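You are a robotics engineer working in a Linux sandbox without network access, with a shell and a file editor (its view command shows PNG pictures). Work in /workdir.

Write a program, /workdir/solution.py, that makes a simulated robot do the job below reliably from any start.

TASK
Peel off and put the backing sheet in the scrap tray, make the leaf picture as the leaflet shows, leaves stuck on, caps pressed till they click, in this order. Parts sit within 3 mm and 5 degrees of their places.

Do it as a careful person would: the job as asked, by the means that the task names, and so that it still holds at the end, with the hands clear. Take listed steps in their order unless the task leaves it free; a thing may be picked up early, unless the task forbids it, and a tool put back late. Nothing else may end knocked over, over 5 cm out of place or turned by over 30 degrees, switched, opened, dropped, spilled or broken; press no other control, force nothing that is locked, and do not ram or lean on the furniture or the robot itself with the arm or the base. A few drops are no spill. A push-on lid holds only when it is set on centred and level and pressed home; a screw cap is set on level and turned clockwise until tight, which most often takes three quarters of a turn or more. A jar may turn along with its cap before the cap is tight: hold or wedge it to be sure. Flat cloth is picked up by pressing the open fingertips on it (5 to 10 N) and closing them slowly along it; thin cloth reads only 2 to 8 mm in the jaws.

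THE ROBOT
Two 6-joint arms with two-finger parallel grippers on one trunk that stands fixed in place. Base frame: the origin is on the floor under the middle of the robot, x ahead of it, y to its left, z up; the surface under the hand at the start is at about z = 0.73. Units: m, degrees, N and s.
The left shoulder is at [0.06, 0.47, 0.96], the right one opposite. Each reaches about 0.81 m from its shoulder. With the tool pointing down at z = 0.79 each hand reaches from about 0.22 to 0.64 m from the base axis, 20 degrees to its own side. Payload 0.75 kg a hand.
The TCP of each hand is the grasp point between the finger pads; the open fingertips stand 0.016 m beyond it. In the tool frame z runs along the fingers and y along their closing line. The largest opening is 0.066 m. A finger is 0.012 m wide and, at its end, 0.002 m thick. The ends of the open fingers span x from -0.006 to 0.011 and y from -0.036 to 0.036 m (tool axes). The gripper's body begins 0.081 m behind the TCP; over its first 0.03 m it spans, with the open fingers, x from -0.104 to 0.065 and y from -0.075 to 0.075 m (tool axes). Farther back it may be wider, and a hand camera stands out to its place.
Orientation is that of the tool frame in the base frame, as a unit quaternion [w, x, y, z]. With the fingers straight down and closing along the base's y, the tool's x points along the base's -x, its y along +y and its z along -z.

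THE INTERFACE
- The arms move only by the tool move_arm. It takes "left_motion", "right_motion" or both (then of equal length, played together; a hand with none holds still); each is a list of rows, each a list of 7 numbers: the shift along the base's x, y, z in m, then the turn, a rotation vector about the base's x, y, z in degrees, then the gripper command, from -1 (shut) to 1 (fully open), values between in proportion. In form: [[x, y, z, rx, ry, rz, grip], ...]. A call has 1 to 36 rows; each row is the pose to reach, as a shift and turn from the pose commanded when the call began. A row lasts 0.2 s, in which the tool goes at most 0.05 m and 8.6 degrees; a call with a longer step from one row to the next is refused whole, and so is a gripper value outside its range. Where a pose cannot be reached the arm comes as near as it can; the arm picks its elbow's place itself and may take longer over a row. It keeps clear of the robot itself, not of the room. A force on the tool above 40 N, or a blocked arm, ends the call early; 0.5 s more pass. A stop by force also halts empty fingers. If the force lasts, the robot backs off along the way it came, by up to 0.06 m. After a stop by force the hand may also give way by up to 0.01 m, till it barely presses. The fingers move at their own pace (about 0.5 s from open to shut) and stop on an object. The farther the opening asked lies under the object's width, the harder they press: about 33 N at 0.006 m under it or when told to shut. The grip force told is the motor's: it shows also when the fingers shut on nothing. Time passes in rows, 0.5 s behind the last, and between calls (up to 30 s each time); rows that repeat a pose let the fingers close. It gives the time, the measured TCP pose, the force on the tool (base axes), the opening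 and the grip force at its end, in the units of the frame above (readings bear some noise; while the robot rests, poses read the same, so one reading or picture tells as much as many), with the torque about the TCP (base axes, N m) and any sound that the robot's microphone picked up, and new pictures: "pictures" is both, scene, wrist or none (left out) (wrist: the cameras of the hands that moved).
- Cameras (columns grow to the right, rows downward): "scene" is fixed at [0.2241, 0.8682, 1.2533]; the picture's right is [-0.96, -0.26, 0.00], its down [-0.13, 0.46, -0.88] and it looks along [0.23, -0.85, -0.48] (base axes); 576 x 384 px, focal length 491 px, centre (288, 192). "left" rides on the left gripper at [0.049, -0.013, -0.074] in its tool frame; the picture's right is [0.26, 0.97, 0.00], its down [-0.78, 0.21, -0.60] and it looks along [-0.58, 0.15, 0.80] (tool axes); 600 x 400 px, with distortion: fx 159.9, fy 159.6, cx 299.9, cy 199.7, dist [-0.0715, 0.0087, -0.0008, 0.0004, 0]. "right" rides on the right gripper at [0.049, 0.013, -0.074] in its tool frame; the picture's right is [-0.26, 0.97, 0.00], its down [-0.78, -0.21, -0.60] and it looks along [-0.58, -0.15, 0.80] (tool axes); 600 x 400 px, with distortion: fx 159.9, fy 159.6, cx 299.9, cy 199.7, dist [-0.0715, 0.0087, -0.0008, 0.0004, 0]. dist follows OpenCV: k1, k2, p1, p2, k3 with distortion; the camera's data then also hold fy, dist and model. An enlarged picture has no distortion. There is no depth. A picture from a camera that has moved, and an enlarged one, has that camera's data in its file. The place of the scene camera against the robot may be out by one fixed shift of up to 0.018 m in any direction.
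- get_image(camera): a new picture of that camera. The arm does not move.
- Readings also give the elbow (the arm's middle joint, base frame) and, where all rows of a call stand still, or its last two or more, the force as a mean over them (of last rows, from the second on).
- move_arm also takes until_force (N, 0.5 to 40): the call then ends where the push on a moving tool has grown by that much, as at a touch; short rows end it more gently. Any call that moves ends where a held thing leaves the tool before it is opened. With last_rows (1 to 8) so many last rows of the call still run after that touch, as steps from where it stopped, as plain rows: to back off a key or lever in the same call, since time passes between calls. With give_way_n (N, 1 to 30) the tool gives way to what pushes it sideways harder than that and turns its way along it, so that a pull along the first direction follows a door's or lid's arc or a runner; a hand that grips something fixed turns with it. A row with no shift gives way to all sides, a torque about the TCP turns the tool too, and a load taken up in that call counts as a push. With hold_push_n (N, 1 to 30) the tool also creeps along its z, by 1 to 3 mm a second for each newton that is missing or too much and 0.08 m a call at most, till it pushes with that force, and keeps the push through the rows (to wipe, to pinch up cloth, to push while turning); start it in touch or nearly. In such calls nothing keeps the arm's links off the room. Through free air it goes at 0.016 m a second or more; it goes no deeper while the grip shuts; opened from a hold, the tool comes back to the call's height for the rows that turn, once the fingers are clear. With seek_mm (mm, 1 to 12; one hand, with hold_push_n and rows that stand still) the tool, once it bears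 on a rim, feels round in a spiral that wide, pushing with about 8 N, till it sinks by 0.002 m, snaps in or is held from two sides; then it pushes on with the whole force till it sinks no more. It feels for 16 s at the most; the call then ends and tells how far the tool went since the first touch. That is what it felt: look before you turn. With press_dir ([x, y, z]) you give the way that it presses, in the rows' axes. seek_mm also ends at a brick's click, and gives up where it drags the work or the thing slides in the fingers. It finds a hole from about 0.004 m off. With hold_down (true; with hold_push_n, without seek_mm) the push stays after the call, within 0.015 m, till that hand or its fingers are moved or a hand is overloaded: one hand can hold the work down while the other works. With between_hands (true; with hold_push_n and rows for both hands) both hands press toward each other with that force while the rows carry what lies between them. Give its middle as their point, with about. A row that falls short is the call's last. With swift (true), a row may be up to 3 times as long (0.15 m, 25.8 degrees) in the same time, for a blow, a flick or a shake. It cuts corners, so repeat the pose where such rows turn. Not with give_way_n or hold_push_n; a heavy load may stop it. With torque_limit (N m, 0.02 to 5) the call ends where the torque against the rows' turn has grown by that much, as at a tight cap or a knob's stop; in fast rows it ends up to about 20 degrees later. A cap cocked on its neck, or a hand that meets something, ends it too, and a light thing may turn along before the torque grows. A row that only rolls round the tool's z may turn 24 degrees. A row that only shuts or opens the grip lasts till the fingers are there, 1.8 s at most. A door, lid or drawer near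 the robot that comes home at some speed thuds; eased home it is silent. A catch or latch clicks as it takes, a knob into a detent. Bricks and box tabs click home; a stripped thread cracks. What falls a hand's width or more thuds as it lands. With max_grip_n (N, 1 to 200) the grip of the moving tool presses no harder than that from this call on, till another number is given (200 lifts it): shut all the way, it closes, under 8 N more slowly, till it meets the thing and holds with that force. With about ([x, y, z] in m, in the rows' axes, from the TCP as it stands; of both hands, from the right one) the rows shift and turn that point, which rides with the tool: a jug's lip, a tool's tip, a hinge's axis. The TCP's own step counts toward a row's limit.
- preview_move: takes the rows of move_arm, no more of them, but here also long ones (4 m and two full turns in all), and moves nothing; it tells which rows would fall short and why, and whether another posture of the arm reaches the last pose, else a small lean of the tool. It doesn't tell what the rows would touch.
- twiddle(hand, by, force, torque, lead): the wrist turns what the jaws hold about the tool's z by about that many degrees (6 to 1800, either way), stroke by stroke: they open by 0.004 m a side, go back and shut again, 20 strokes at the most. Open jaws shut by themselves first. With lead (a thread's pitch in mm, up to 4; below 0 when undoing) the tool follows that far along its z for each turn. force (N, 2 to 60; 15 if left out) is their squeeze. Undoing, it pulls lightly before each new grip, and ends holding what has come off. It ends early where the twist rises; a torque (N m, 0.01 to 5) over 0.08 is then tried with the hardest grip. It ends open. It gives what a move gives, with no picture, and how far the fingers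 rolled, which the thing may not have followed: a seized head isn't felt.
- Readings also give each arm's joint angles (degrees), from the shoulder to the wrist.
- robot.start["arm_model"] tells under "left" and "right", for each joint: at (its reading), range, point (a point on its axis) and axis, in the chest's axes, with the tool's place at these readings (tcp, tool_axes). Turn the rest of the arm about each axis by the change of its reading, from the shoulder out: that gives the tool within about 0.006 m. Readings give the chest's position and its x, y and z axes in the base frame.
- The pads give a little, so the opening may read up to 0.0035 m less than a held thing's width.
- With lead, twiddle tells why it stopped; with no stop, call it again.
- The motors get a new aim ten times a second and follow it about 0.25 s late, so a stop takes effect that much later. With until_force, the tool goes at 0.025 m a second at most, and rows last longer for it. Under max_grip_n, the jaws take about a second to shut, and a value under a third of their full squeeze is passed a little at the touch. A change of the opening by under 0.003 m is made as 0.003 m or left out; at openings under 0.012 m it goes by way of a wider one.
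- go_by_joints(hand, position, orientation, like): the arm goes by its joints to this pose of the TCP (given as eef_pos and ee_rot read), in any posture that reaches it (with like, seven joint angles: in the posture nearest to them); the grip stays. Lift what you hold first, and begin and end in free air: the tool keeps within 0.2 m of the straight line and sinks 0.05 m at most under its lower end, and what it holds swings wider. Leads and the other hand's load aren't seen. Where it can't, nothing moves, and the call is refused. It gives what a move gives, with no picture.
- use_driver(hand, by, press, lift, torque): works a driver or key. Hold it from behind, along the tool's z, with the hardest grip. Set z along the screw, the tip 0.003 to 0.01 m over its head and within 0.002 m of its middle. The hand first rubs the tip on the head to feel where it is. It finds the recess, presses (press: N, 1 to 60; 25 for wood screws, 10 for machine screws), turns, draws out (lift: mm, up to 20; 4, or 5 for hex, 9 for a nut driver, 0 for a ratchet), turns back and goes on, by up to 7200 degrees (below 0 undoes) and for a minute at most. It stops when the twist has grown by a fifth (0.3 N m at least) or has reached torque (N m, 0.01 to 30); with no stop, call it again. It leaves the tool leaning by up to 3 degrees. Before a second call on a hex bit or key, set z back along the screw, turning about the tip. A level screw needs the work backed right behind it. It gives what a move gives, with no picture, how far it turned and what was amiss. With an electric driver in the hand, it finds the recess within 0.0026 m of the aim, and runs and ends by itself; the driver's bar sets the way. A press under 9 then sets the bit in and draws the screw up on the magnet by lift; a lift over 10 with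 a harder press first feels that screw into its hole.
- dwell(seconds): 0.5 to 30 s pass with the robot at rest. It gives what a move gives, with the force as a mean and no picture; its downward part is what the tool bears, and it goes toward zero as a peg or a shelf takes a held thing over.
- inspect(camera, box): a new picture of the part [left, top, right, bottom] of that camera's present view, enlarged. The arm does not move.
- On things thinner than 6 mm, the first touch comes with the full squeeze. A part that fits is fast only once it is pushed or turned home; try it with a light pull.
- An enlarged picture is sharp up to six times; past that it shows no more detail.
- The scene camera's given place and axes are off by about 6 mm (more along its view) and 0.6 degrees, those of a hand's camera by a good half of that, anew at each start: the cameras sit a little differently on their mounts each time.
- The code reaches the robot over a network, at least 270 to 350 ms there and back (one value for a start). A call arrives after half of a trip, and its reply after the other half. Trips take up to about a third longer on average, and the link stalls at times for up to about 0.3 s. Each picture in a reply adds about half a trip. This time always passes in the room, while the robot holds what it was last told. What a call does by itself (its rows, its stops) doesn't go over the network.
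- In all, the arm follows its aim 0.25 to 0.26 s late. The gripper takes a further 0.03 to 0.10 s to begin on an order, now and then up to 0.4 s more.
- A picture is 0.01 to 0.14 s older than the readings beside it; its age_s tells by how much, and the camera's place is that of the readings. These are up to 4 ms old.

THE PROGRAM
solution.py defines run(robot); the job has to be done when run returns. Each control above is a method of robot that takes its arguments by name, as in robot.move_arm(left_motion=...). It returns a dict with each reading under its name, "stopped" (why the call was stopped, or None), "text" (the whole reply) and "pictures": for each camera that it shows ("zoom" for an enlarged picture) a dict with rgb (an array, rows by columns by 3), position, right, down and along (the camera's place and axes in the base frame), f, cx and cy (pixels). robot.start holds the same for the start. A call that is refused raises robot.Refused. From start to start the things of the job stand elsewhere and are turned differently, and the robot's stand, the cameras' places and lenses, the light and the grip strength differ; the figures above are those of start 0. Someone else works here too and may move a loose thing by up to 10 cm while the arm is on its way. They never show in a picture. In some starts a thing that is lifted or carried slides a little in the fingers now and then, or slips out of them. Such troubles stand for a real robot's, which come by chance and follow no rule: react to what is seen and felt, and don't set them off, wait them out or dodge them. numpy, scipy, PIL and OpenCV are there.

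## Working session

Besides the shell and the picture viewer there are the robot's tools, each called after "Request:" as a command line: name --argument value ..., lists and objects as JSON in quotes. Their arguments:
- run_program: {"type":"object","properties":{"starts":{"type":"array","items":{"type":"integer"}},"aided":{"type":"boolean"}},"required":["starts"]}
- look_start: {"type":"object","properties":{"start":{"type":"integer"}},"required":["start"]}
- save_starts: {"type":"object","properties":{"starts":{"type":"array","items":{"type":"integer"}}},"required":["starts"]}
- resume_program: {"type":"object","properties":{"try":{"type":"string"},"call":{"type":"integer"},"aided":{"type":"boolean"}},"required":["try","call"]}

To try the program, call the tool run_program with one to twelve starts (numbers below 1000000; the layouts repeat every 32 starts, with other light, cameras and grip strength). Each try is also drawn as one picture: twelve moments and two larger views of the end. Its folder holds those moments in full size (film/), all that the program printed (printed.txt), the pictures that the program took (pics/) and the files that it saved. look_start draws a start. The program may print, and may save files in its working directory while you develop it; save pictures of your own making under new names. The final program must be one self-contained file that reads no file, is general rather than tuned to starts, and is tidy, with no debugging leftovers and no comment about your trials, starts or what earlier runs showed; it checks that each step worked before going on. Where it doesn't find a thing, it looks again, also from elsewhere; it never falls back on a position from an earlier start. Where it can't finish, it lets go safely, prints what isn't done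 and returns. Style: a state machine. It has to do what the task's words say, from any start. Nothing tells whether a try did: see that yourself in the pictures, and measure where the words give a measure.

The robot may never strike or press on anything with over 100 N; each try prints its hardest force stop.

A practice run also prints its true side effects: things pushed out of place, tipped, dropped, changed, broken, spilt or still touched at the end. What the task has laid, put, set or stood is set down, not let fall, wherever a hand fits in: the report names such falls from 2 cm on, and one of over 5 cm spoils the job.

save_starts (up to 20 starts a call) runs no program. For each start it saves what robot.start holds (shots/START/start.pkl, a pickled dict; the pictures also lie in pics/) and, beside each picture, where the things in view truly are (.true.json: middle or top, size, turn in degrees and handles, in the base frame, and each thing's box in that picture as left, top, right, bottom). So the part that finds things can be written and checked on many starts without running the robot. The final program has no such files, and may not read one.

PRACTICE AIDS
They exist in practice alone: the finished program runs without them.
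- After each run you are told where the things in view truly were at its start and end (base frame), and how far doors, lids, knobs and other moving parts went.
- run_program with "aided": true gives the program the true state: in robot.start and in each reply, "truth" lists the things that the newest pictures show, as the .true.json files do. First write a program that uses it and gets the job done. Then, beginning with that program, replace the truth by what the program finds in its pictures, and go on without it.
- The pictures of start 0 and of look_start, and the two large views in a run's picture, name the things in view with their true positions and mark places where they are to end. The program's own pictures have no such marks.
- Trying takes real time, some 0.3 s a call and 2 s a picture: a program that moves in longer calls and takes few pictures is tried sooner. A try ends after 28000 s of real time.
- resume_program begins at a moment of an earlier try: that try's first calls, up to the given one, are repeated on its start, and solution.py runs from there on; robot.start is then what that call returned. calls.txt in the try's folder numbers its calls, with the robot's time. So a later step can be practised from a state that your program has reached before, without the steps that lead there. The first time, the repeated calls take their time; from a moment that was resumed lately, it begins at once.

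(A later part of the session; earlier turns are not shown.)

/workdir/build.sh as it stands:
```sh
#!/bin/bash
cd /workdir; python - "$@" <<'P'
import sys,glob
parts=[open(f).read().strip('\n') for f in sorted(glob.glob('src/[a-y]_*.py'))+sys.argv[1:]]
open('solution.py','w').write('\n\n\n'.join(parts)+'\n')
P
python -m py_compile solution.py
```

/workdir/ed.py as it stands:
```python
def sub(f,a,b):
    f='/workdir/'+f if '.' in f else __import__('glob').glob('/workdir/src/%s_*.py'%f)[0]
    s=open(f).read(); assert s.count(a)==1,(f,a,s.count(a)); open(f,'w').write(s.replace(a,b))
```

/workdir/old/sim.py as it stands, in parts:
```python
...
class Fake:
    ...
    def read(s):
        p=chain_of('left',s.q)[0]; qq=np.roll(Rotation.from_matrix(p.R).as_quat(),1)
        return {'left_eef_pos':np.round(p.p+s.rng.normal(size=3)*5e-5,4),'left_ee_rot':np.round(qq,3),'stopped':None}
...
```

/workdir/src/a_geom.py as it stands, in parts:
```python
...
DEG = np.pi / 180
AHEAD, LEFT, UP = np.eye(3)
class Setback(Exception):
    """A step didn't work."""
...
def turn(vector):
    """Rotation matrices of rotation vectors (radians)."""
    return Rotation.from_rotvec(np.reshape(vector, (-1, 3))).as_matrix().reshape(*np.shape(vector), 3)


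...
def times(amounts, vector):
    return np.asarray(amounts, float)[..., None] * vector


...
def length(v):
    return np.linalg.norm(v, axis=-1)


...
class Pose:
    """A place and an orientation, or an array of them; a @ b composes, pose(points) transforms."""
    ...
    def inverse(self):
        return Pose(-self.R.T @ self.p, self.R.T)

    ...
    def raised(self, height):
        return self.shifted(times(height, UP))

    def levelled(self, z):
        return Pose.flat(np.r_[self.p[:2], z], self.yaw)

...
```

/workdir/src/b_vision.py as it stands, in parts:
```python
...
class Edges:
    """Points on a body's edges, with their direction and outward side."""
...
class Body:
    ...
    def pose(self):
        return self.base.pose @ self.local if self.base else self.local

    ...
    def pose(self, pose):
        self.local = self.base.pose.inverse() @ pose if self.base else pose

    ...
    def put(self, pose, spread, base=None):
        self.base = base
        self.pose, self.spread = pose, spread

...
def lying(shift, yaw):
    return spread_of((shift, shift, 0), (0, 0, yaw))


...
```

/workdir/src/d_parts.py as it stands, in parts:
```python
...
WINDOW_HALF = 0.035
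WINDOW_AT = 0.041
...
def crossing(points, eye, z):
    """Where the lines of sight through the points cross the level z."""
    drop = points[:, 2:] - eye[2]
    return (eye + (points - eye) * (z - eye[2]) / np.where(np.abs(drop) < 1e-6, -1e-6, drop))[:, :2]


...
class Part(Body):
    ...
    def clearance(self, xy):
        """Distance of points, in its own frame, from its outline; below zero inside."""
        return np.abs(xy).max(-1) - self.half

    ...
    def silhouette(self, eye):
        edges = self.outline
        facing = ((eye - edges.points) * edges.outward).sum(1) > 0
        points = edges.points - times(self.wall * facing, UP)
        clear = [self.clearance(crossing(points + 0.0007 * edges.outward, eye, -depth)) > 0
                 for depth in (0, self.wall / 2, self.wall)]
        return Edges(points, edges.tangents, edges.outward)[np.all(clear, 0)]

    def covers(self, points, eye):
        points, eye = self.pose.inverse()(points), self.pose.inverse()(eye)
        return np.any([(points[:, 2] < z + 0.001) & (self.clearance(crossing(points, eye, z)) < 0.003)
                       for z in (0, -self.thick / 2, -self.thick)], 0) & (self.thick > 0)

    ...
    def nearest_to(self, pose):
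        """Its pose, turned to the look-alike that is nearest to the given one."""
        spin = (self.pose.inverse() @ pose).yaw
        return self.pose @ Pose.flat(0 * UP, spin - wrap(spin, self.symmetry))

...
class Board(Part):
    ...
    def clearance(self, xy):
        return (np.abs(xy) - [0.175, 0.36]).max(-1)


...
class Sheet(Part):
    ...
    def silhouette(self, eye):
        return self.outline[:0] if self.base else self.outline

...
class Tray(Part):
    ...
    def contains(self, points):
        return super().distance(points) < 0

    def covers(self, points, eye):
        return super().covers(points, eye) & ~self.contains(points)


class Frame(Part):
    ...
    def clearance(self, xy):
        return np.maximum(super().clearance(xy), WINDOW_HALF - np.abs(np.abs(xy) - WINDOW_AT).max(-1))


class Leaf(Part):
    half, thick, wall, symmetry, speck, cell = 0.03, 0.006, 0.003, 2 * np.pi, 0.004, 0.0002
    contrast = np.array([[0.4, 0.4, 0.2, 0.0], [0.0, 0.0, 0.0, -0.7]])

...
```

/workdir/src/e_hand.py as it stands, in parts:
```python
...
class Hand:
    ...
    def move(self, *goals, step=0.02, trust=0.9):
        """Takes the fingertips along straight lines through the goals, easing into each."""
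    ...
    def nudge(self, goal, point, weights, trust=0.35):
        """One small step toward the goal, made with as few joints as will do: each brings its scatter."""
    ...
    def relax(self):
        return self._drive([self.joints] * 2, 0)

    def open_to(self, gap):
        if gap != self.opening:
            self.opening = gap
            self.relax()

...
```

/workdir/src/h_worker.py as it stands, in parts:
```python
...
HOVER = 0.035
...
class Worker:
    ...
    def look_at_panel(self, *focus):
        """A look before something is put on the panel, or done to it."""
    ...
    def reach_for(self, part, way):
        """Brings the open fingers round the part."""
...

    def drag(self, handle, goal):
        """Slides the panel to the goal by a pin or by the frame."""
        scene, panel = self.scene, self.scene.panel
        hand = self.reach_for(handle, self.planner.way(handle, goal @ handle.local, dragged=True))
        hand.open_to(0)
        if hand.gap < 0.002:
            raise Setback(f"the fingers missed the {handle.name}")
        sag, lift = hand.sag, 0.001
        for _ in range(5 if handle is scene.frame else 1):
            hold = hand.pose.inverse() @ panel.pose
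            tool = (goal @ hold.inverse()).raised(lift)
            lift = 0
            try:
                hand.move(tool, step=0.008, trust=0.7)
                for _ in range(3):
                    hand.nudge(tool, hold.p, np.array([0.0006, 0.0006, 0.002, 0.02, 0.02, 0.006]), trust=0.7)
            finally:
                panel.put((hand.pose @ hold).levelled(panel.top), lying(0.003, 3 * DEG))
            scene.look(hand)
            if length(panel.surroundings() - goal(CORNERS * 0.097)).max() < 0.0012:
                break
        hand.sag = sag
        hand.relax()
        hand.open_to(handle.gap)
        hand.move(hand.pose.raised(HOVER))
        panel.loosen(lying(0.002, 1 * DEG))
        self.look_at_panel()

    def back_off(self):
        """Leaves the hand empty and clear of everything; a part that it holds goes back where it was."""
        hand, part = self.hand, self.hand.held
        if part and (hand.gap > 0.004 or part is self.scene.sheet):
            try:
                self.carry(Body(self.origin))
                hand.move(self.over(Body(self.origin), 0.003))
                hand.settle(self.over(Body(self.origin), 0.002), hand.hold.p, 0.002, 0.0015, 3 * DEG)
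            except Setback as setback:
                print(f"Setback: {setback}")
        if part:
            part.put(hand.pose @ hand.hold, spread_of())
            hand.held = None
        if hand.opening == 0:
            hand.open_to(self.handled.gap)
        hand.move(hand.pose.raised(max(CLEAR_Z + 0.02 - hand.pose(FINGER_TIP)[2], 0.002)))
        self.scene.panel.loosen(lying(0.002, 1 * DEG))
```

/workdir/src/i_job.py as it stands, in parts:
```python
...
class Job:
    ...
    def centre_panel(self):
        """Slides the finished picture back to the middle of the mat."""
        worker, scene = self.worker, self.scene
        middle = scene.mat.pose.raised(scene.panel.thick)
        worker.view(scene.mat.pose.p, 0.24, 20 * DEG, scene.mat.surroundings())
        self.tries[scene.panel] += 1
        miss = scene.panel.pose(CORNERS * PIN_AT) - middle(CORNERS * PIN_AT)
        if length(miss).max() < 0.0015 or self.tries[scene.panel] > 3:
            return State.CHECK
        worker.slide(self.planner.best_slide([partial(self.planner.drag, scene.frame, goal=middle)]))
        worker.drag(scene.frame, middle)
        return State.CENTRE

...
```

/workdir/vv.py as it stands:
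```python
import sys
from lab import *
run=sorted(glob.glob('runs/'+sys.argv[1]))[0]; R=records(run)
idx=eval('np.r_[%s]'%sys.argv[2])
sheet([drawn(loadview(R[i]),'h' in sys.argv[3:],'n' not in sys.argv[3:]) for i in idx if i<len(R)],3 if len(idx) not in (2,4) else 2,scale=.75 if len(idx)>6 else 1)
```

View /tmp/m.png

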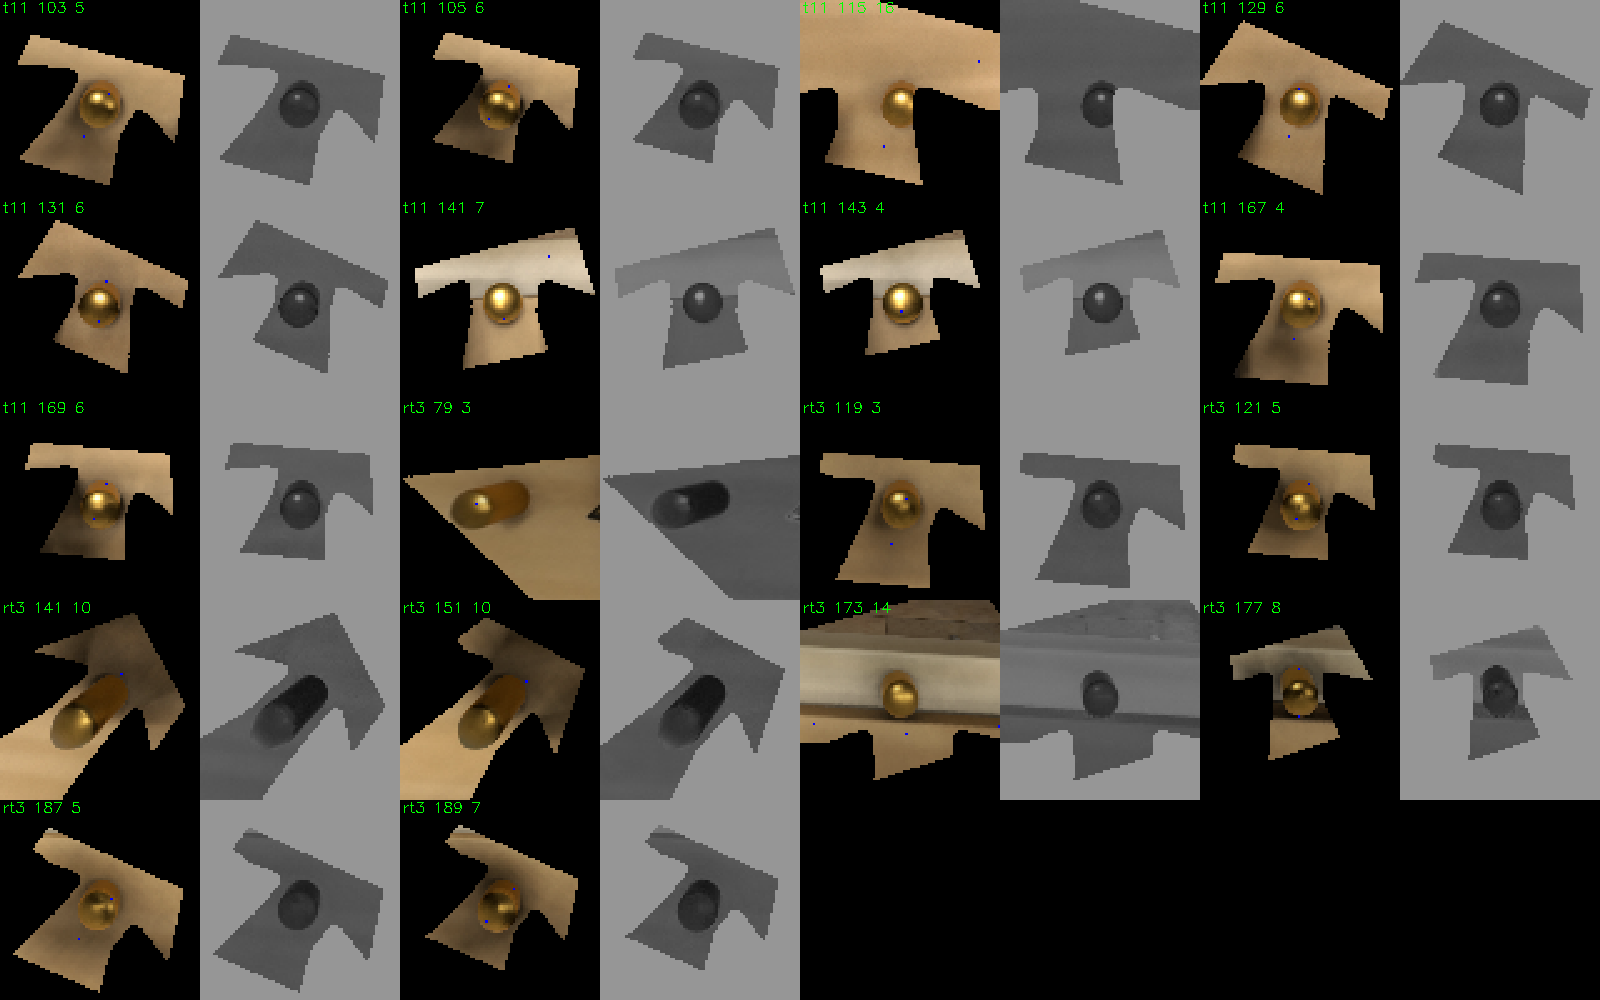

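```bash
cd /workdir && python - <<'P'
from ed import sub
sub('d','''    name, half, thick, wall, depth = "scrap tray", 0.1, 0.02, 0.02, 0.016
''','''    name, half, thick, depth, taper = "scrap tray", 0.1, 0.02, 0.016, 0.2
''')
sub('d','''    def stances(self, guess):
        return super().stances(guess)[:1]
''','''    def silhouette(self, eye):
        edges = self.outline
        facing = ((eye - edges.points) * edges.outward).sum(1) > eye[2] * self.taper
        return Edges(edges.points - times(facing * self.thick, UP + self.taper * edges.outward),
                     edges.tangents, edges.outward)

    def stances(self, guess):
        return super().stances(guess)[:1]
''')
sub('d','''        return super().covers(points, eye) & ~self.contains(points)
''','''        at_rim = crossing(self.pose.inverse()(points), self.pose.inverse()(eye), 0)
        return super().covers(points, eye) & ~(self.contains(points) & (self.clearance(at_rim) < -0.007))
''')
sub('f','''        if sum(part.support for part in riders) > 0.35 * sum(part.in_sight for part in riders):''','''        if sum(part.support for part in riders) > 0.35 * (sum(part.in_sight for part in riders) - 30):''')
P
python t1.py 2>&1 | grep tray | cut -c1-120; grep -A40 "c950" runs/037_start3/out.txt | cut -c1-200 | head -30; ls runs/037_start3/film
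```

```text
     scrap tray 0.81/99 [  -1. -245.   19.] 0 l0 frame 0.92/167 [  0. 250.   7.] 2 l0 1.1s
     scrap tray 0.79/138 [  -1. -245.   19.] -0 l0 frame 0.74/304 [ -0. 250.   7.] 2 l0 1.1s
     scrap tray 0.58/85 [  -0. -242.   19.] 0 l0 frame 0.71/88 [ 10. 260.   7.] 3 l0 1.0s
     scrap tray 0.83/86 [  -0. -245.   19.] 0 l0 frame 0.84/165 [ -0. 250.   7.] 2 l0 1.2s
     scrap tray 0.79/129 [  -1. -244.   19.] 0 l0 frame 0.90/277 [ -0. 250.   7.] 2 l0 1.2s
     scrap tray 0.94/124 [ -20. -246.   19.] 1 l0 frame 0.88/257 [ -0. 250.   7.] 2 l0 1.2s
     scrap tray 0.88/92 [  -1. -244.   19.] 0 l0 frame 0.89/188 [ -0. 250.   7.] 2 l0 1.3s
     scrap tray 0.91/116 [  -2. -246.   19.] 0 l0 frame 0.81/233 [ -0. 249.   7.] 2 l0 1.2s
  REACH_FOR c950 t1276.1 frame left cost 0.19 tilt 24>24 head -4>-3 to [-0.  0. 14.] y-0 l0
      look 267 l [-0.1  0.4  0.1 -0.2 -0.   0.1] a0.57 scr0.23/42 bac0.59/39 red0.34/33 ora0.60/195 pur0.62/185 fra0.58/132 cap0.78/37 
      look 269 l [ 0.8 -0.8  0.4 -0.3 -0.2  0.1] a0.54 red0.24/28 ora0.53/186 pur0.59/181 fra0.55/79 
      look 271 l [-0.1 -0.2  0.  -0.1  0.   0. ] a0.45 red0.21/34 ora0.41/179 pur0.53/159 fra0.54/76 
      look 272 l [-0.  -0.2 -0.9 -0.2  0.1  0.4] a0.48 scr0.39/31 bac0.56/34 ora0.51/86 pur0.56/80 fra0.03/30 
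      look 273 l [ 0.3 -0.2  0.6  0.1 -0.2 -0.2] a0.51 scr0.43/32 bac0.60/34 ora0.51/85 pur0.57/82 fra0.39/29 
      look 274 l [ 0.1 -0.  -0.  -0.1 -0.1  0. ] a0.47 scr0.41/31 bac0.58/33 ora0.50/84 pur0.59/78 fra0.00/30 
      look 275 l [-3.3 -4.5  0.7  0.   0.  -0.8] a0.44 scr0.52/32 bac0.63/35 ora0.39/82 pur0.41/79 fra0.16/30 
      look 276 l [ 0.1 -0.6 -0.4 -0.1 -0.   0.2] a0.55 scr0.62/32 bac0.59/34 ora0.55/85 pur0.41/80 fra0.74/29 
      look 277 l [ 0.6  1.3  0.5 -0.  -0.4  0.4] a0.63 scr0.27/30 bac0.88/33 ora0.58/90 pur0.53/90 fra0.80/64 cap0.73/28 
  SLID [2.9 3.3 0.  0.  0.  1.7] foil[562 125 751]/1/0
CENTRE_PANEL c998 t1334.6 
      look 279 l [-0.   1.3  0.8  0.1 -0.   0.1] a0.65 mat0.96/131 scr0.58/68 bac0.90/77 red0.57/124 gre0.61/148 ora0.48/177 pur0.51/169 fra0.78/174 cap0.43/26 
CHECK c1002 t1340.7 
    placed red leaf 0.16 [0.5 0.1 0.6]
    placed green leaf 0.13 [-0.2  0.3 -0.1]
    placed orange leaf 0.42 [-1.2  0.5 -0.8]
    placed purple leaf 0.13 [-0.4 -0.   0.3]
    placed frame 0.15 [-0.1  0.4 -0.1]
!! The leaf picture is finished.
END t 1345.6 calls 1003 real 865 cpu 83
00_0s.png
01_48s.png
02_95s.png
03_155s.png
04_226s.png
05_346s.png
06_562s.png
07_695s.png
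08_856s.png
09_1009s.png
10_1204s.png
11_1346s.png
```

View /workdir/runs/037_start3/film.png

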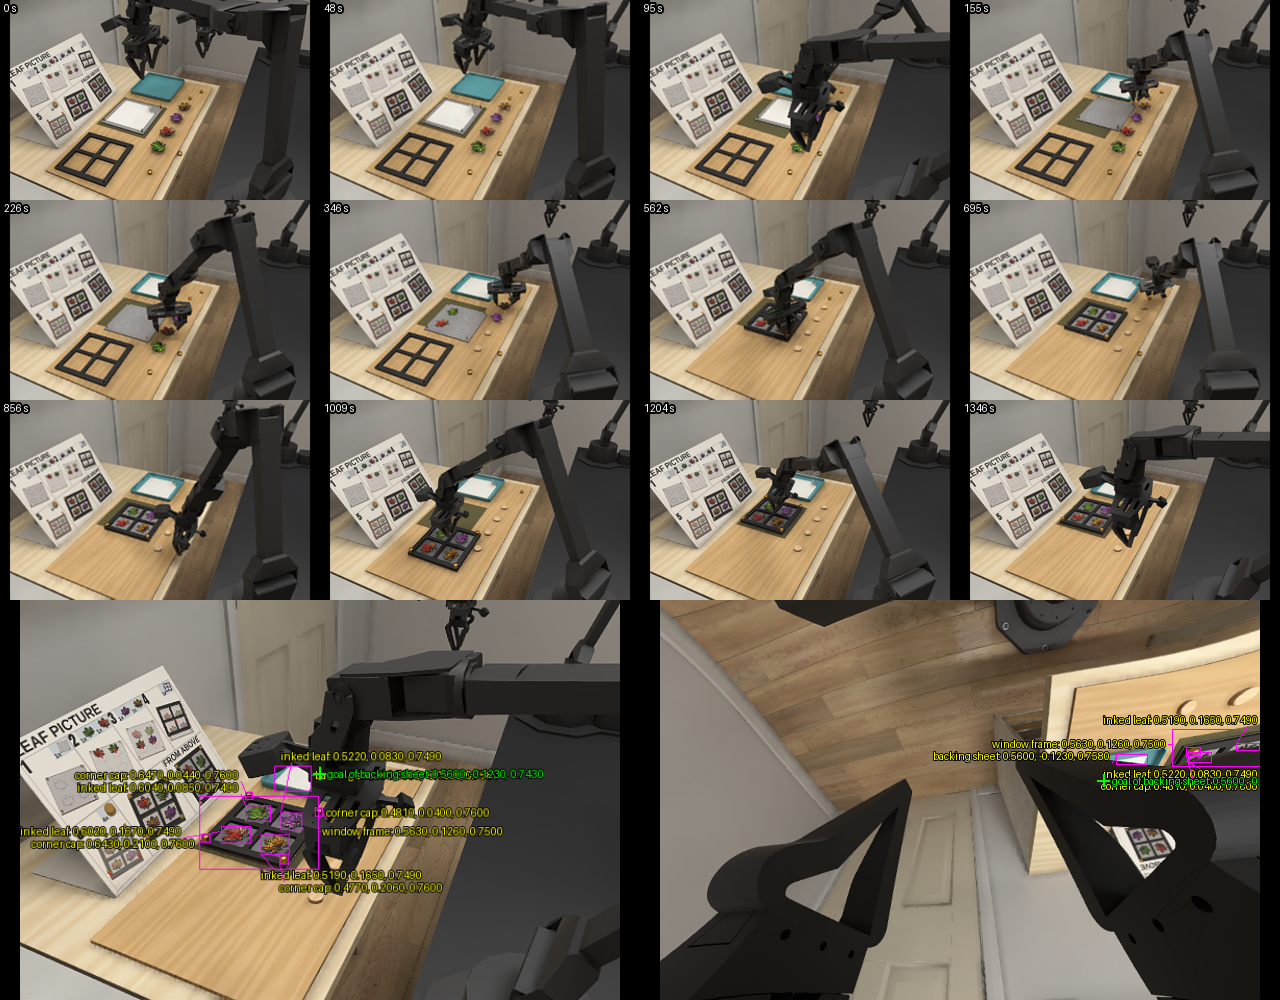

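```bash
cd /workdir && python - <<'P'
from ed import sub
s=open('src/h_worker.py').read()
a=s.index('    def drag(self'); b=s.index('    def back_off(')
s=s[:a]+'''    def drag(self, handle, goal):
        """Slides the panel to the goal by a pin or by the frame."""
        panel, way = self.scene.panel, self.planner.way(handle, goal @ handle.local, dragged=True)
        hand = self.reach_for(handle, way)
        hand.open_to(0)
        if hand.gap < 0.002:
            raise Setback(f"the fingers missed the {handle.name}")
        start, sag = handle.nearest_to(way.start), hand.sag
        hold = handle.gripped(hand.pose.inverse() @ start) @ start.inverse() @ panel.pose
        tool = (goal @ hold.inverse()).raised(0.0005)
        try:
            hand.move(tool, step=0.008, trust=0.7)
            for _ in range(4 if handle is self.scene.frame else 0):
                hand.nudge(tool, hold.p, np.array([0.0006, 0.0006, 0.002, 0.02, 0.02, 0.004]), trust=0.5)
        finally:
            panel.put((hand.pose @ hold).levelled(panel.top), lying(0.003, 3 * DEG))
            hand.sag = sag
        hand.relax()
        hand.open_to(handle.gap)
        hand.move(hand.pose.raised(2 * HOVER))
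        self.look_at_panel()

'''+s[b:]
open('src/h_worker.py','w').write(s)
sub('d','''        return np.maximum(super().clearance(xy), WINDOW_HALF - np.abs(np.abs(xy) - WINDOW_AT).max(-1))
''','''        return np.maximum(super().clearance(xy), WINDOW_HALF - np.abs(np.abs(xy) - WINDOW_AT).max(-1))

    def gripped(self, hold):
        square = turn(np.cross(hold.R[:, 1], LEFT)) @ hold.R
        return Pose(square @ hold.R.T @ hold.p * [1, 0, 1], square)
''')
sub('i','length(miss).max() < 0.0015','length(miss).max() < 0.002')
P
sed -n '/REACH_FOR c482/,/REPLY 616/p' runs/037_start3/out.txt | cut -c1-230; python vv.py '037_start3' 152,153,155,157,159,161,165,169,171
```

```text
  REACH_FOR c482 t678.4 cap left cost 0.41 tilt 36>36 head -50>-53 to [ 53. 113.  20.] y-50 l0
      look 147 l [-2.5 -1.8  3.9 -0.3  0.  -0.1] a0.63 mat0.98/31 cap0.65/83 scr0.72/44 bac0.32/33 
    find cap 0.73/54 [-170. -210.    5.] y3 l0 0.6s
      look 149 l [ 0.7  0.1  0.4 -0.1 -0.1  0.1] a0.57 scr0.59/46 bac0.42/31 cap0.57/85 
      look 151 l [-0.5  0.5 -0.7  0.1  0.1 -0.1] a0.60 scr0.79/37 bac0.45/35 cap0.60/85 
    picked gap 0.0139 [-0.4  0.   0.5 -0.   0.1 -0. ]
      look 153 l [ 3.9  1.9 -1.7  0.2 -0.8 -0.3] a0.50 pin0.49/21 scr0.82/31 red0.45/78 pur0.40/32 fra0.59/39 cap0.94/15 H[-0.3  0.1 -0.4  0.   2.1  0. ]
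      look 155 l [ 0.7  0.1 -0.6  0.1 -0.1 -0.1] a0.53 pin0.42/11 red0.45/57 pur0.39/36 fra0.65/43 cap0.68/17 H[-0.3  0.1 -0.4 -0.   2.2 -0. ]
      look 157 l [ 0.3  0.  -0.3  0.1 -0.1 -0. ] a0.55 pin0.44/9 red0.48/57 pur0.42/40 fra0.67/42 cap0.67/16 H[ 0.   0.1 -0.3 -0.   2.1 -0. ]
    sink 5 [ 0.2 -0.1  9.7  0.2  0.4 -0.5] [ 0.7  0.1  6.3 -0.2  0.5  0.5]
      look 159 l [ 0.4  0.4 -0.2 -0.   0.   0.1] a0.57 pin0.34/14 scr0.87/29 red0.56/68 pur0.37/33 fra0.71/39 cap0.79/16 H[ 0.1  0.1 -0.3 -0.   2.  -0. ]
      look 161 l [-0.   0.  -0.1  0.  -0.   0. ] a0.57 pin0.36/11 scr0.89/26 red0.55/64 pur0.40/36 fra0.71/38 cap0.81/16 H[ 0.1  0.1 -0.3 -0.   2.  -0. ]
    sink 5 [-0.4  0.   9.7  0.2 -0.4  0.5] [ 0.1  0.8  6.  -0.  -0.5  0.6]
      look 163 l [ 0.3 -0.1 -0.1  0.  -0.  -0.1] a0.57 pin0.42/9 red0.52/61 pur0.43/39 fra0.67/43 cap0.71/16 H[ 0.   0.1 -0.3 -0.   2.3 -0. ]
      look 165 l [ 0.3  0.1 -0.2  0.1 -0.1  0. ] a0.57 pin0.35/7 red0.54/59 pur0.41/39 fra0.66/43 cap0.70/16 H[ 0.1  0.1 -0.3  0.   2.1 -0. ]
    sink 5 [ 0.3 -0.2  9.6  0.2  0.4 -0.4] [ 0.1 -0.3  6.5 -0.1  0.9  0.1]
      look 167 l [ 0.   0.2 -0.4  0.  -0.   0.1] a0.60 pin0.41/13 scr0.91/26 red0.59/64 pur0.44/33 fra0.70/40 cap0.78/16 H[ 0.   0.1 -0.3  0.   2.3  0. ]
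    sink 5 [ 0.2 -0.2  9.9  0.5 -0.3  0.5] [-0.2 -2.3  8.8 -0.4 -0.7  0.5]
      look 169 l [ 0.2  0.   0.2  0.  -0.  -0. ] a0.55 pin0.34/8 red0.56/63 pur0.41/40 fra0.68/41 cap0.71/17 H[ 0.3  0.1 -0.2  0.   2.1 -0. ]
    sink 13 [ 0.   0.4  9.3  0.4 -0.  -0.2] [0.2 0.2 1.2 0.1 0.1 0.7]
   REPLY 616 836.3 ['heard: snap']
```

View /tmp/m.png

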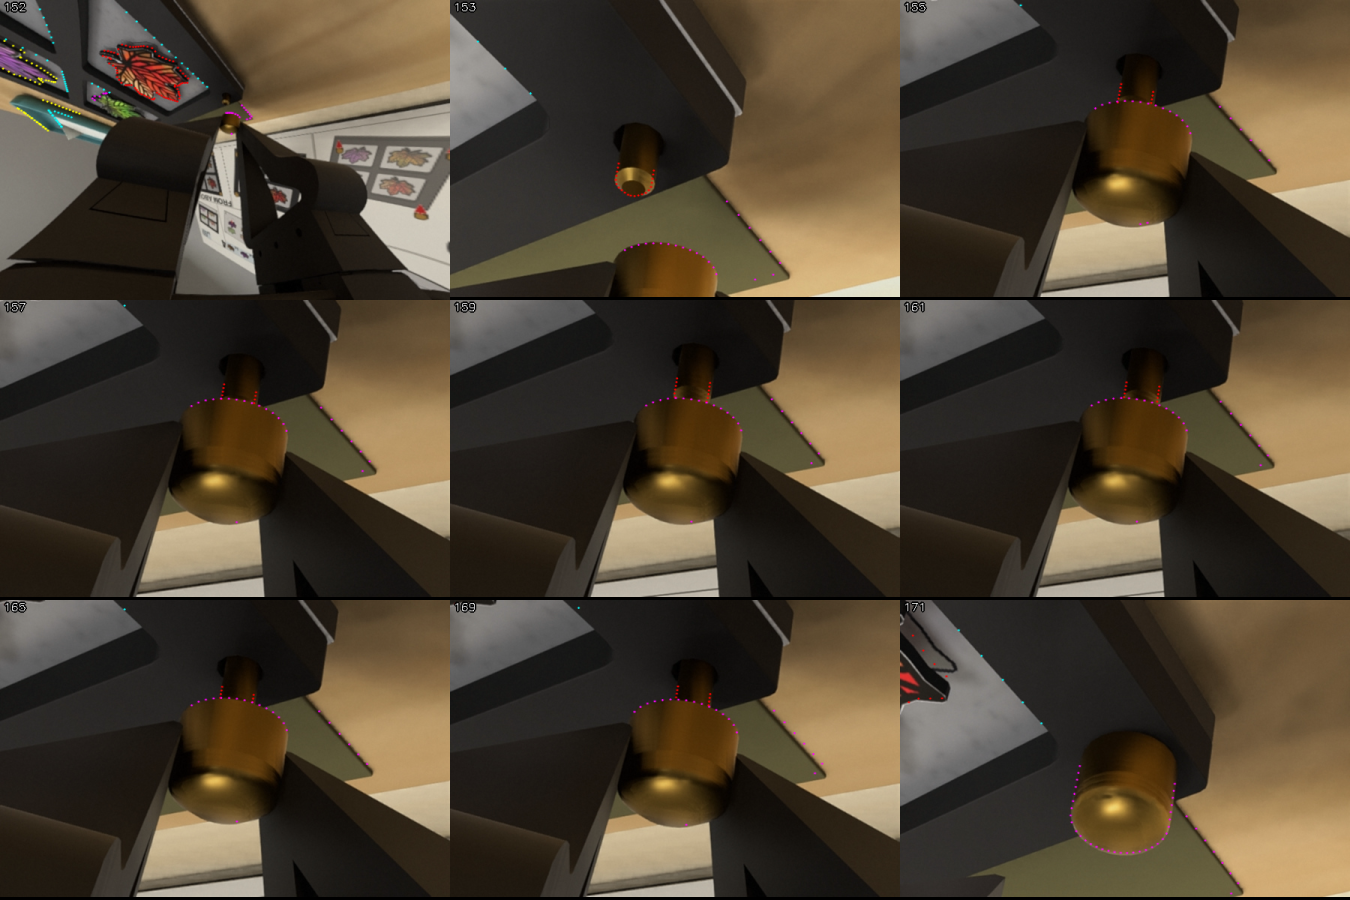

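```bash
cd /workdir && ./build.sh dbg.py
```

```text
(no output)
```

Request:
run_program --starts '[23,4,12,1,10,25]' --aided true

```text
start 23: the program ran to its end; ended at 1514 s after 1103 calls; force stops 0; side effects: none; picture: runs/038_start23/film.png
truly, at the start (base frame, m): backing sheet middle [0.51, 0.022, 0.761], turned -90.0 degrees; scrap tray top [0.491, -0.224, 0.743], turned -180.0 degrees; inked leaf middle [0.34, 0.067, 0.75], turned -102.0 degrees; inked leaf middle [0.34, 0.157, 0.75], turned -75.0 degrees; inked leaf middle [0.34, -0.113, 0.75], turned -82.0 degrees; inked leaf middle [0.34, -0.023, 0.75], turned -110.0 degrees; window frame middle [0.51, 0.272, 0.743], turned -88.0 degrees; corner cap middle [0.26, -0.018, 0.737], turned 85.0 degrees; corner cap middle [0.306, 0.393, 0.736], turned -175.0 degrees; corner cap middle [0.334, -0.348, 0.736], turned 83.0 degrees; corner cap middle [0.363, -0.286, 0.745], turned -91.0 degrees; foil panel middle [0.51, 0.022, 0.751], turned -90.0 degrees; picture work board middle [0.45, 0.022, 0.738], turned -90.0 degrees; leaf pane middle [0.446, 0.508, 0.739], turned 0.0 degrees; leaf pane middle [0.552, 0.496, 0.739], turned 144.0 degrees; scrap tray middle [0.491, -0.224, 0.749], turned -180.0 degrees
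truly, at the end (base frame, m): backing sheet middle [0.491, -0.224, 0.758], turned -89.0 degrees; scrap tray top [0.491, -0.224, 0.743], turned -180.0 degrees; inked leaf middle [0.553, 0.063, 0.749], turned -65.0 degrees; inked leaf middle [0.553, -0.018, 0.749], turned -115.0 degrees; inked leaf middle [0.47, 0.063, 0.749], turned -50.0 degrees; inked leaf middle [0.47, -0.019, 0.749], turned -125.0 degrees; window frame middle [0.511, 0.022, 0.75], turned -90.0 degrees; corner cap middle [0.428, 0.105, 0.76], turned 76.0 degrees; corner cap middle [0.594, 0.106, 0.76], turned -120.0 degrees; corner cap middle [0.429, -0.061, 0.76], turned 112.0 degrees; corner cap middle [0.595, -0.06, 0.76], turned -17.0 degrees; leaf pane middle [0.446, 0.508, 0.739], turned 0.0 degrees; leaf pane middle [0.444, 0.592, 0.739], turned -94.0 degrees; leaf pane middle [0.552, 0.496, 0.739], turned 144.0 degrees; leaf pane middle [0.545, 0.574, 0.739], turned 38.0 degrees; scrap tray middle [0.491, -0.224, 0.749], turned -180.0 degrees
Setback: the orange leaf lies off its place
Setback: the cap doesn't go over the pin
The leaf picture is finished.

start 4: the program ran to its end; ended at 433 s after 280 calls; force stops 0; side effects: none; picture: runs/038_start4/film.png
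truly, at the start (base frame, m): backing sheet middle [0.51, 0.072, 0.761], turned -90.0 degrees; scrap tray top [0.51, -0.173, 0.743], turned -90.0 degrees; inked leaf middle [0.34, 0.117, 0.75], turned -102.0 degrees; inked leaf middle [0.34, 0.207, 0.75], turned -75.0 degrees; inked leaf middle [0.34, -0.063, 0.75], turned -82.0 degrees; inked leaf middle [0.34, 0.027, 0.75], turned -110.0 degrees; window frame middle [0.51, 0.322, 0.743], turned -88.0 degrees; corner cap middle [0.368, 0.451, 0.736], turned 170.0 degrees; corner cap middle [0.261, 0.036, 0.736], turned -138.0 degrees; corner cap middle [0.29, -0.169, 0.745], turned -153.0 degrees; corner cap middle [0.263, -0.034, 0.737], turned 96.0 degrees; picture work board middle [0.45, 0.072, 0.738], turned -90.0 degrees; scrap tray middle [0.51, -0.173, 0.749], turned -90.0 degrees; foil panel middle [0.51, 0.072, 0.751], turned -90.0 degrees
truly, at the end (base frame, m): backing sheet middle [0.51, -0.175, 0.758], turned -90.0 degrees; scrap tray top [0.51, -0.173, 0.743], turned -90.0 degrees; inked leaf middle [0.519, 0.14, 0.749], turned -65.0 degrees; inked leaf middle [0.52, 0.059, 0.749], turned -116.0 degrees; inked leaf middle [0.438, 0.139, 0.749], turned -50.0 degrees; inked leaf middle [0.438, 0.058, 0.749], turned -124.0 degrees; window frame middle [0.457, 0.343, 0.743], turned -88.0 degrees; corner cap middle [0.261, 0.036, 0.736], turned -138.0 degrees; corner cap middle [0.29, -0.169, 0.745], turned -153.0 degrees; corner cap middle [0.263, -0.034, 0.737], turned 96.0 degrees; leaf pane middle [0.446, 0.558, 0.739], turned 0.0 degrees; leaf pane middle [0.443, 0.642, 0.739], turned -94.0 degrees; leaf pane middle [0.551, 0.547, 0.739], turned 144.0 degrees; scrap tray middle [0.51, -0.173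, 0.749], turned -90.0 degrees; leaf pane middle [0.545, 0.624, 0.739], turned 38.0 degrees
Setback: the frame isn't where it was
Setback: no hand can take the frame where it should go
Setback: no hand can take the frame where it should go
Setback: no hand can take the frame where it should go
Setback: no hand can take the frame where it should go
Setback: no hand can take the frame where it should go
Setback: no hand can take the frame where it should go
Not done: frame, cap, cap, cap, cap.

start 12: the program ran to its end; ended at 493 s after 340 calls; force stops 0; side effects: none; picture: runs/038_start12/film.png
truly, at the start (base frame, m): backing sheet middle [0.46, 0.072, 0.761], turned -90.0 degrees; scrap tray top [0.46, -0.173, 0.743], turned -90.0 degrees; inked leaf middle [0.29, 0.117, 0.75], turned -102.0 degrees; inked leaf middle [0.29, 0.207, 0.75], turned -75.0 degrees; inked leaf middle [0.29, -0.063, 0.75], turned -82.0 degrees; inked leaf middle [0.29, 0.027, 0.75], turned -110.0 degrees; window frame middle [0.46, 0.322, 0.743], turned -88.0 degrees; corner cap middle [0.21, 0.247, 0.736], turned 37.0 degrees; corner cap middle [0.294, 0.398, 0.745], turned -142.0 degrees; corner cap middle [0.216, -0.24, 0.739], turned -33.0 degrees; corner cap middle [0.27, -0.2, 0.745], turned 33.0 degrees; picture work board middle [0.4, 0.072, 0.738], turned -90.0 degrees; foil panel middle [0.46, 0.072, 0.751], turned -90.0 degrees; scrap tray middle [0.46, -0.173, 0.749], turned -90.0 degrees
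truly, at the end (base frame, m): backing sheet middle [0.457, -0.175, 0.758], turned -90.0 degrees; scrap tray top [0.46, -0.173, 0.743], turned -90.0 degrees; inked leaf middle [0.461, 0.151, 0.749], turned -65.0 degrees; inked leaf middle [0.461, 0.071, 0.749], turned -115.0 degrees; inked leaf middle [0.379, 0.151, 0.749], turned -50.0 degrees; inked leaf middle [0.38, 0.07, 0.749], turned -125.0 degrees; window frame middle [0.42, 0.111, 0.75], turned -90.0 degrees; corner cap middle [0.21, 0.247, 0.736], turned 37.0 degrees; corner cap middle [0.294, 0.398, 0.745], turned -142.0 degrees; corner cap middle [0.216, -0.24, 0.739], turned -33.0 degrees; corner cap middle [0.27, -0.2, 0.745], turned 33.0 degrees; leaf pane middle [0.396, 0.558, 0.739], turned 0.0 degrees; leaf pane middle [0.394, 0.642, 0.739], turned -94.0 degrees; leaf pane middle [0.502, 0.546, 0.739], turned 144.0 degrees; leaf pane middle [0.495, 0.624, 0.739], turned 38.0 degrees; scrap tray middle [0.46, -0.173, 0.749], turned -90.0 degrees
Setback: no hand can take the cap where it should go
Setback: no hand can take the cap where it should go
Setback: no hand can take the cap where it should go
Setback: no hand can take the cap where it should go
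Setback: no hand can take the cap where it should go
Setback: no hand can take the cap where it should go
Setback: a cap won't stand upright
Not done: cap, cap, cap, cap.

start 1: the program ran to its end; ended at 1640 s after 1146 calls; force stops 0; side effects: none; picture: runs/038_start1/film.png
truly, at the start (base frame, m): backing sheet middle [0.51, 0.022, 0.761], turned -90.0 degrees; scrap tray top [0.51, -0.223, 0.743], turned -90.0 degrees; inked leaf middle [0.34, 0.067, 0.75], turned -102.0 degrees; inked leaf middle [0.34, 0.157, 0.75], turned -75.0 degrees; inked leaf middle [0.34, -0.113, 0.75], turned -82.0 degrees; inked leaf middle [0.34, -0.023, 0.75], turned -110.0 degrees; window frame middle [0.51, 0.272, 0.743], turned -88.0 degrees; corner cap middle [0.296, 0.395, 0.736], turned 39.0 degrees; corner cap middle [0.282, 0.346, 0.745], turned 40.0 degrees; corner cap middle [0.282, -0.037, 0.745], turned -29.0 degrees; corner cap middle [0.386, -0.296, 0.745], turned 148.0 degrees; picture work board middle [0.45, 0.022, 0.738], turned -90.0 degrees; foil panel middle [0.51, 0.022, 0.751], turned -90.0 degrees; scrap tray middle [0.51, -0.223, 0.749], turned -90.0 degrees
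truly, at the end (base frame, m): backing sheet middle [0.508, -0.224, 0.758], turned -89.0 degrees; scrap tray top [0.51, -0.223, 0.743], turned -90.0 degrees; inked leaf middle [0.554, 0.068, 0.749], turned -64.0 degrees; inked leaf middle [0.554, -0.014, 0.749], turned -115.0 degrees; inked leaf middle [0.472, 0.068, 0.749], turned -49.0 degrees; inked leaf middle [0.473, -0.013, 0.749], turned -124.0 degrees; window frame middle [0.514, 0.027, 0.75], turned 90.0 degrees; corner cap middle [0.43, 0.109, 0.76], turned 51.0 degrees; corner cap middle [0.597, -0.055, 0.76], turned 71.0 degrees; corner cap middle [0.596, 0.111, 0.76], turned -6.0 degrees; corner cap middle [0.431, -0.057, 0.76], turned 165.0 degrees; leaf pane middle [0.446, 0.508, 0.739], turned 0.0 degrees; leaf pane middle [0.551, 0.497, 0.739], turned 144.0 degrees; leaf pane middle [0.545, 0.574, 0.739], turned 38.0 degrees; scrap tray middle [0.51, -0.223, 0.749], turned -90.0 degrees; leaf pane middle [0.671, 0.512, 0.74], turned 86.0 degrees
Setback: the green leaf has shifted in the fingers
Setback: the left arm was stopped: stopped in row 4 (left hand): the held thing left the tool; the commanded pose is now the measured one
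Setback: the green leaf isn't where it was
Setback: the left hand doesn't get where it should
Setback: the left arm was stopped: stopped in row 4 (left hand): the held thing left the tool; the commanded pose is now the measured one
Setback: the orange leaf has shifted in the fingers
Setback: the left hand doesn't get where it should
Setback: the left hand doesn't get where it should
Setback: the left hand doesn't get where it should
Setback: the left arm was stopped: out of reach
Setback: the frame isn't under the fingers
The leaf picture is finished.

start 10: the program ran to its end; ended at 177 s after 113 calls; force stops 0; side effects: none; picture: runs/038_start10/film.png
truly, at the start (base frame, m): backing sheet middle [0.61, 0.072, 0.761], turned -90.0 degrees; scrap tray top [0.61, -0.173, 0.743], turned -90.0 degrees; inked leaf middle [0.44, 0.117, 0.75], turned -102.0 degrees; inked leaf middle [0.44, 0.207, 0.75], turned -75.0 degrees; inked leaf middle [0.44, -0.063, 0.75], turned -82.0 degrees; inked leaf middle [0.44, 0.027, 0.75], turned -110.0 degrees; window frame middle [0.62, 0.332, 0.743], turned -177.0 degrees; corner cap middle [0.452, 0.389, 0.745], turned 22.0 degrees; corner cap middle [0.36, 0.102, 0.736], turned -4.0 degrees; corner cap middle [0.391, -0.247, 0.745], turned -68.0 degrees; corner cap middle [0.45, -0.157, 0.745], turned -111.0 degrees; picture work board middle [0.55, 0.072, 0.738], turned -90.0 degrees; foil panel middle [0.61, 0.072, 0.751], turned -90.0 degrees; scrap tray middle [0.61, -0.173, 0.749], turned -90.0 degrees
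truly, at the end (base frame, m): backing sheet middle [0.608, -0.17, 0.758], turned -90.0 degrees; inked leaf middle [0.44, 0.117, 0.75], turned -102.0 degrees; inked leaf middle [0.44, 0.207, 0.75], turned -75.0 degrees; inked leaf middle [0.44, -0.063, 0.75], turned -82.0 degrees; inked leaf middle [0.44, 0.027, 0.75], turned -110.0 degrees; window frame middle [0.62, 0.332, 0.743], turned -177.0 degrees; corner cap middle [0.452, 0.389, 0.745], turned 22.0 degrees; corner cap middle [0.36, 0.102, 0.736], turned -4.0 degrees; corner cap middle [0.391, -0.247, 0.745], turned -68.0 degrees; corner cap middle [0.45, -0.157, 0.745], turned -111.0 degrees; leaf pane middle [0.546, 0.558, 0.739], turned 0.0 degrees; leaf pane middle [0.544, 0.642, 0.739], turned -94.0 degrees
Setback: the right hand doesn't get where it should
Setback: no hand can take the red leaf where it should go
Setback: no hand can take the red leaf where it should go
Setback: no hand can take the red leaf where it should go
Setback: no hand can take the red leaf where it should go
Setback: no hand can take the red leaf where it should go
Setback: no hand can take the red leaf where it should go
Setback: no hand can take the red leaf where it should go
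Not done: red leaf, green leaf, orange leaf, purple leaf, frame, cap, cap, cap, cap.

start 25: the program ran to its end; ended at 386 s after 252 calls; force stops 0; side effects: none; picture: runs/038_start25/film.png
truly, at the start (base frame, m): backing sheet middle [0.56, -0.078, 0.761], turned -90.0 degrees; scrap tray top [0.56, -0.323, 0.743], turned -90.0 degrees; inked leaf middle [0.39, -0.033, 0.75], turned -102.0 degrees; inked leaf middle [0.39, 0.057, 0.75], turned -75.0 degrees; inked leaf middle [0.39, -0.213, 0.75], turned -82.0 degrees; inked leaf middle [0.39, -0.123, 0.75], turned -110.0 degrees; window frame middle [0.56, 0.172, 0.743], turned -88.0 degrees; corner cap middle [0.36, 0.154, 0.745], turned -3.0 degrees; corner cap middle [0.414, 0.183, 0.745], turned 13.0 degrees; corner cap middle [0.354, -0.422, 0.745], turned 17.0 degrees; corner cap middle [0.428, -0.408, 0.745], turned -2.0 degrees; picture work board middle [0.5, -0.078, 0.738], turned -90.0 degrees; foil panel middle [0.56, -0.078, 0.751], turned -90.0 degrees; scrap tray middle [0.56, -0.323, 0.749], turned -90.0 degrees
truly, at the end (base frame, m): backing sheet middle [0.559, -0.326, 0.758], turned -90.0 degrees; scrap tray top [0.56, -0.323, 0.743], turned -90.0 degrees; inked leaf middle [0.599, -0.038, 0.749], turned -65.0 degrees; inked leaf middle [0.599, -0.121, 0.749], turned -115.0 degrees; inked leaf middle [0.517, -0.039, 0.749], turned -50.0 degrees; inked leaf middle [0.518, -0.12, 0.749], turned -125.0 degrees; window frame middle [0.56, 0.172, 0.743], turned -88.0 degrees; corner cap middle [0.36, 0.154, 0.745], turned -3.0 degrees; corner cap middle [0.414, 0.183, 0.745], turned 13.0 degrees; corner cap middle [0.354, -0.422, 0.745], turned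 17.0 degrees; corner cap middle [0.428, -0.408, 0.745], turned -2.0 degrees; leaf pane middle [0.496, 0.408, 0.739], turned 0.0 degrees; leaf pane middle [0.494, 0.492, 0.739], turned -94.0 degrees; scrap tray middle [0.56, -0.323, 0.749], turned -90.0 degrees; leaf pane middle [0.595, 0.474, 0.739], turned 38.0 degrees; leaf pane middle [0.602, 0.396, 0.739], turned 144.0 degrees
Setback: no hand can take the frame where it should go
Setback: no hand can take the frame where it should go
Setback: no hand can take the frame where it should go
Setback: no hand can take the frame where it should go
Setback: no hand can take the frame where it should go
Setback: no hand can take the frame where it should go
Setback: no hand can take the frame where it should go
Not done: frame, cap, cap, cap, cap.
```

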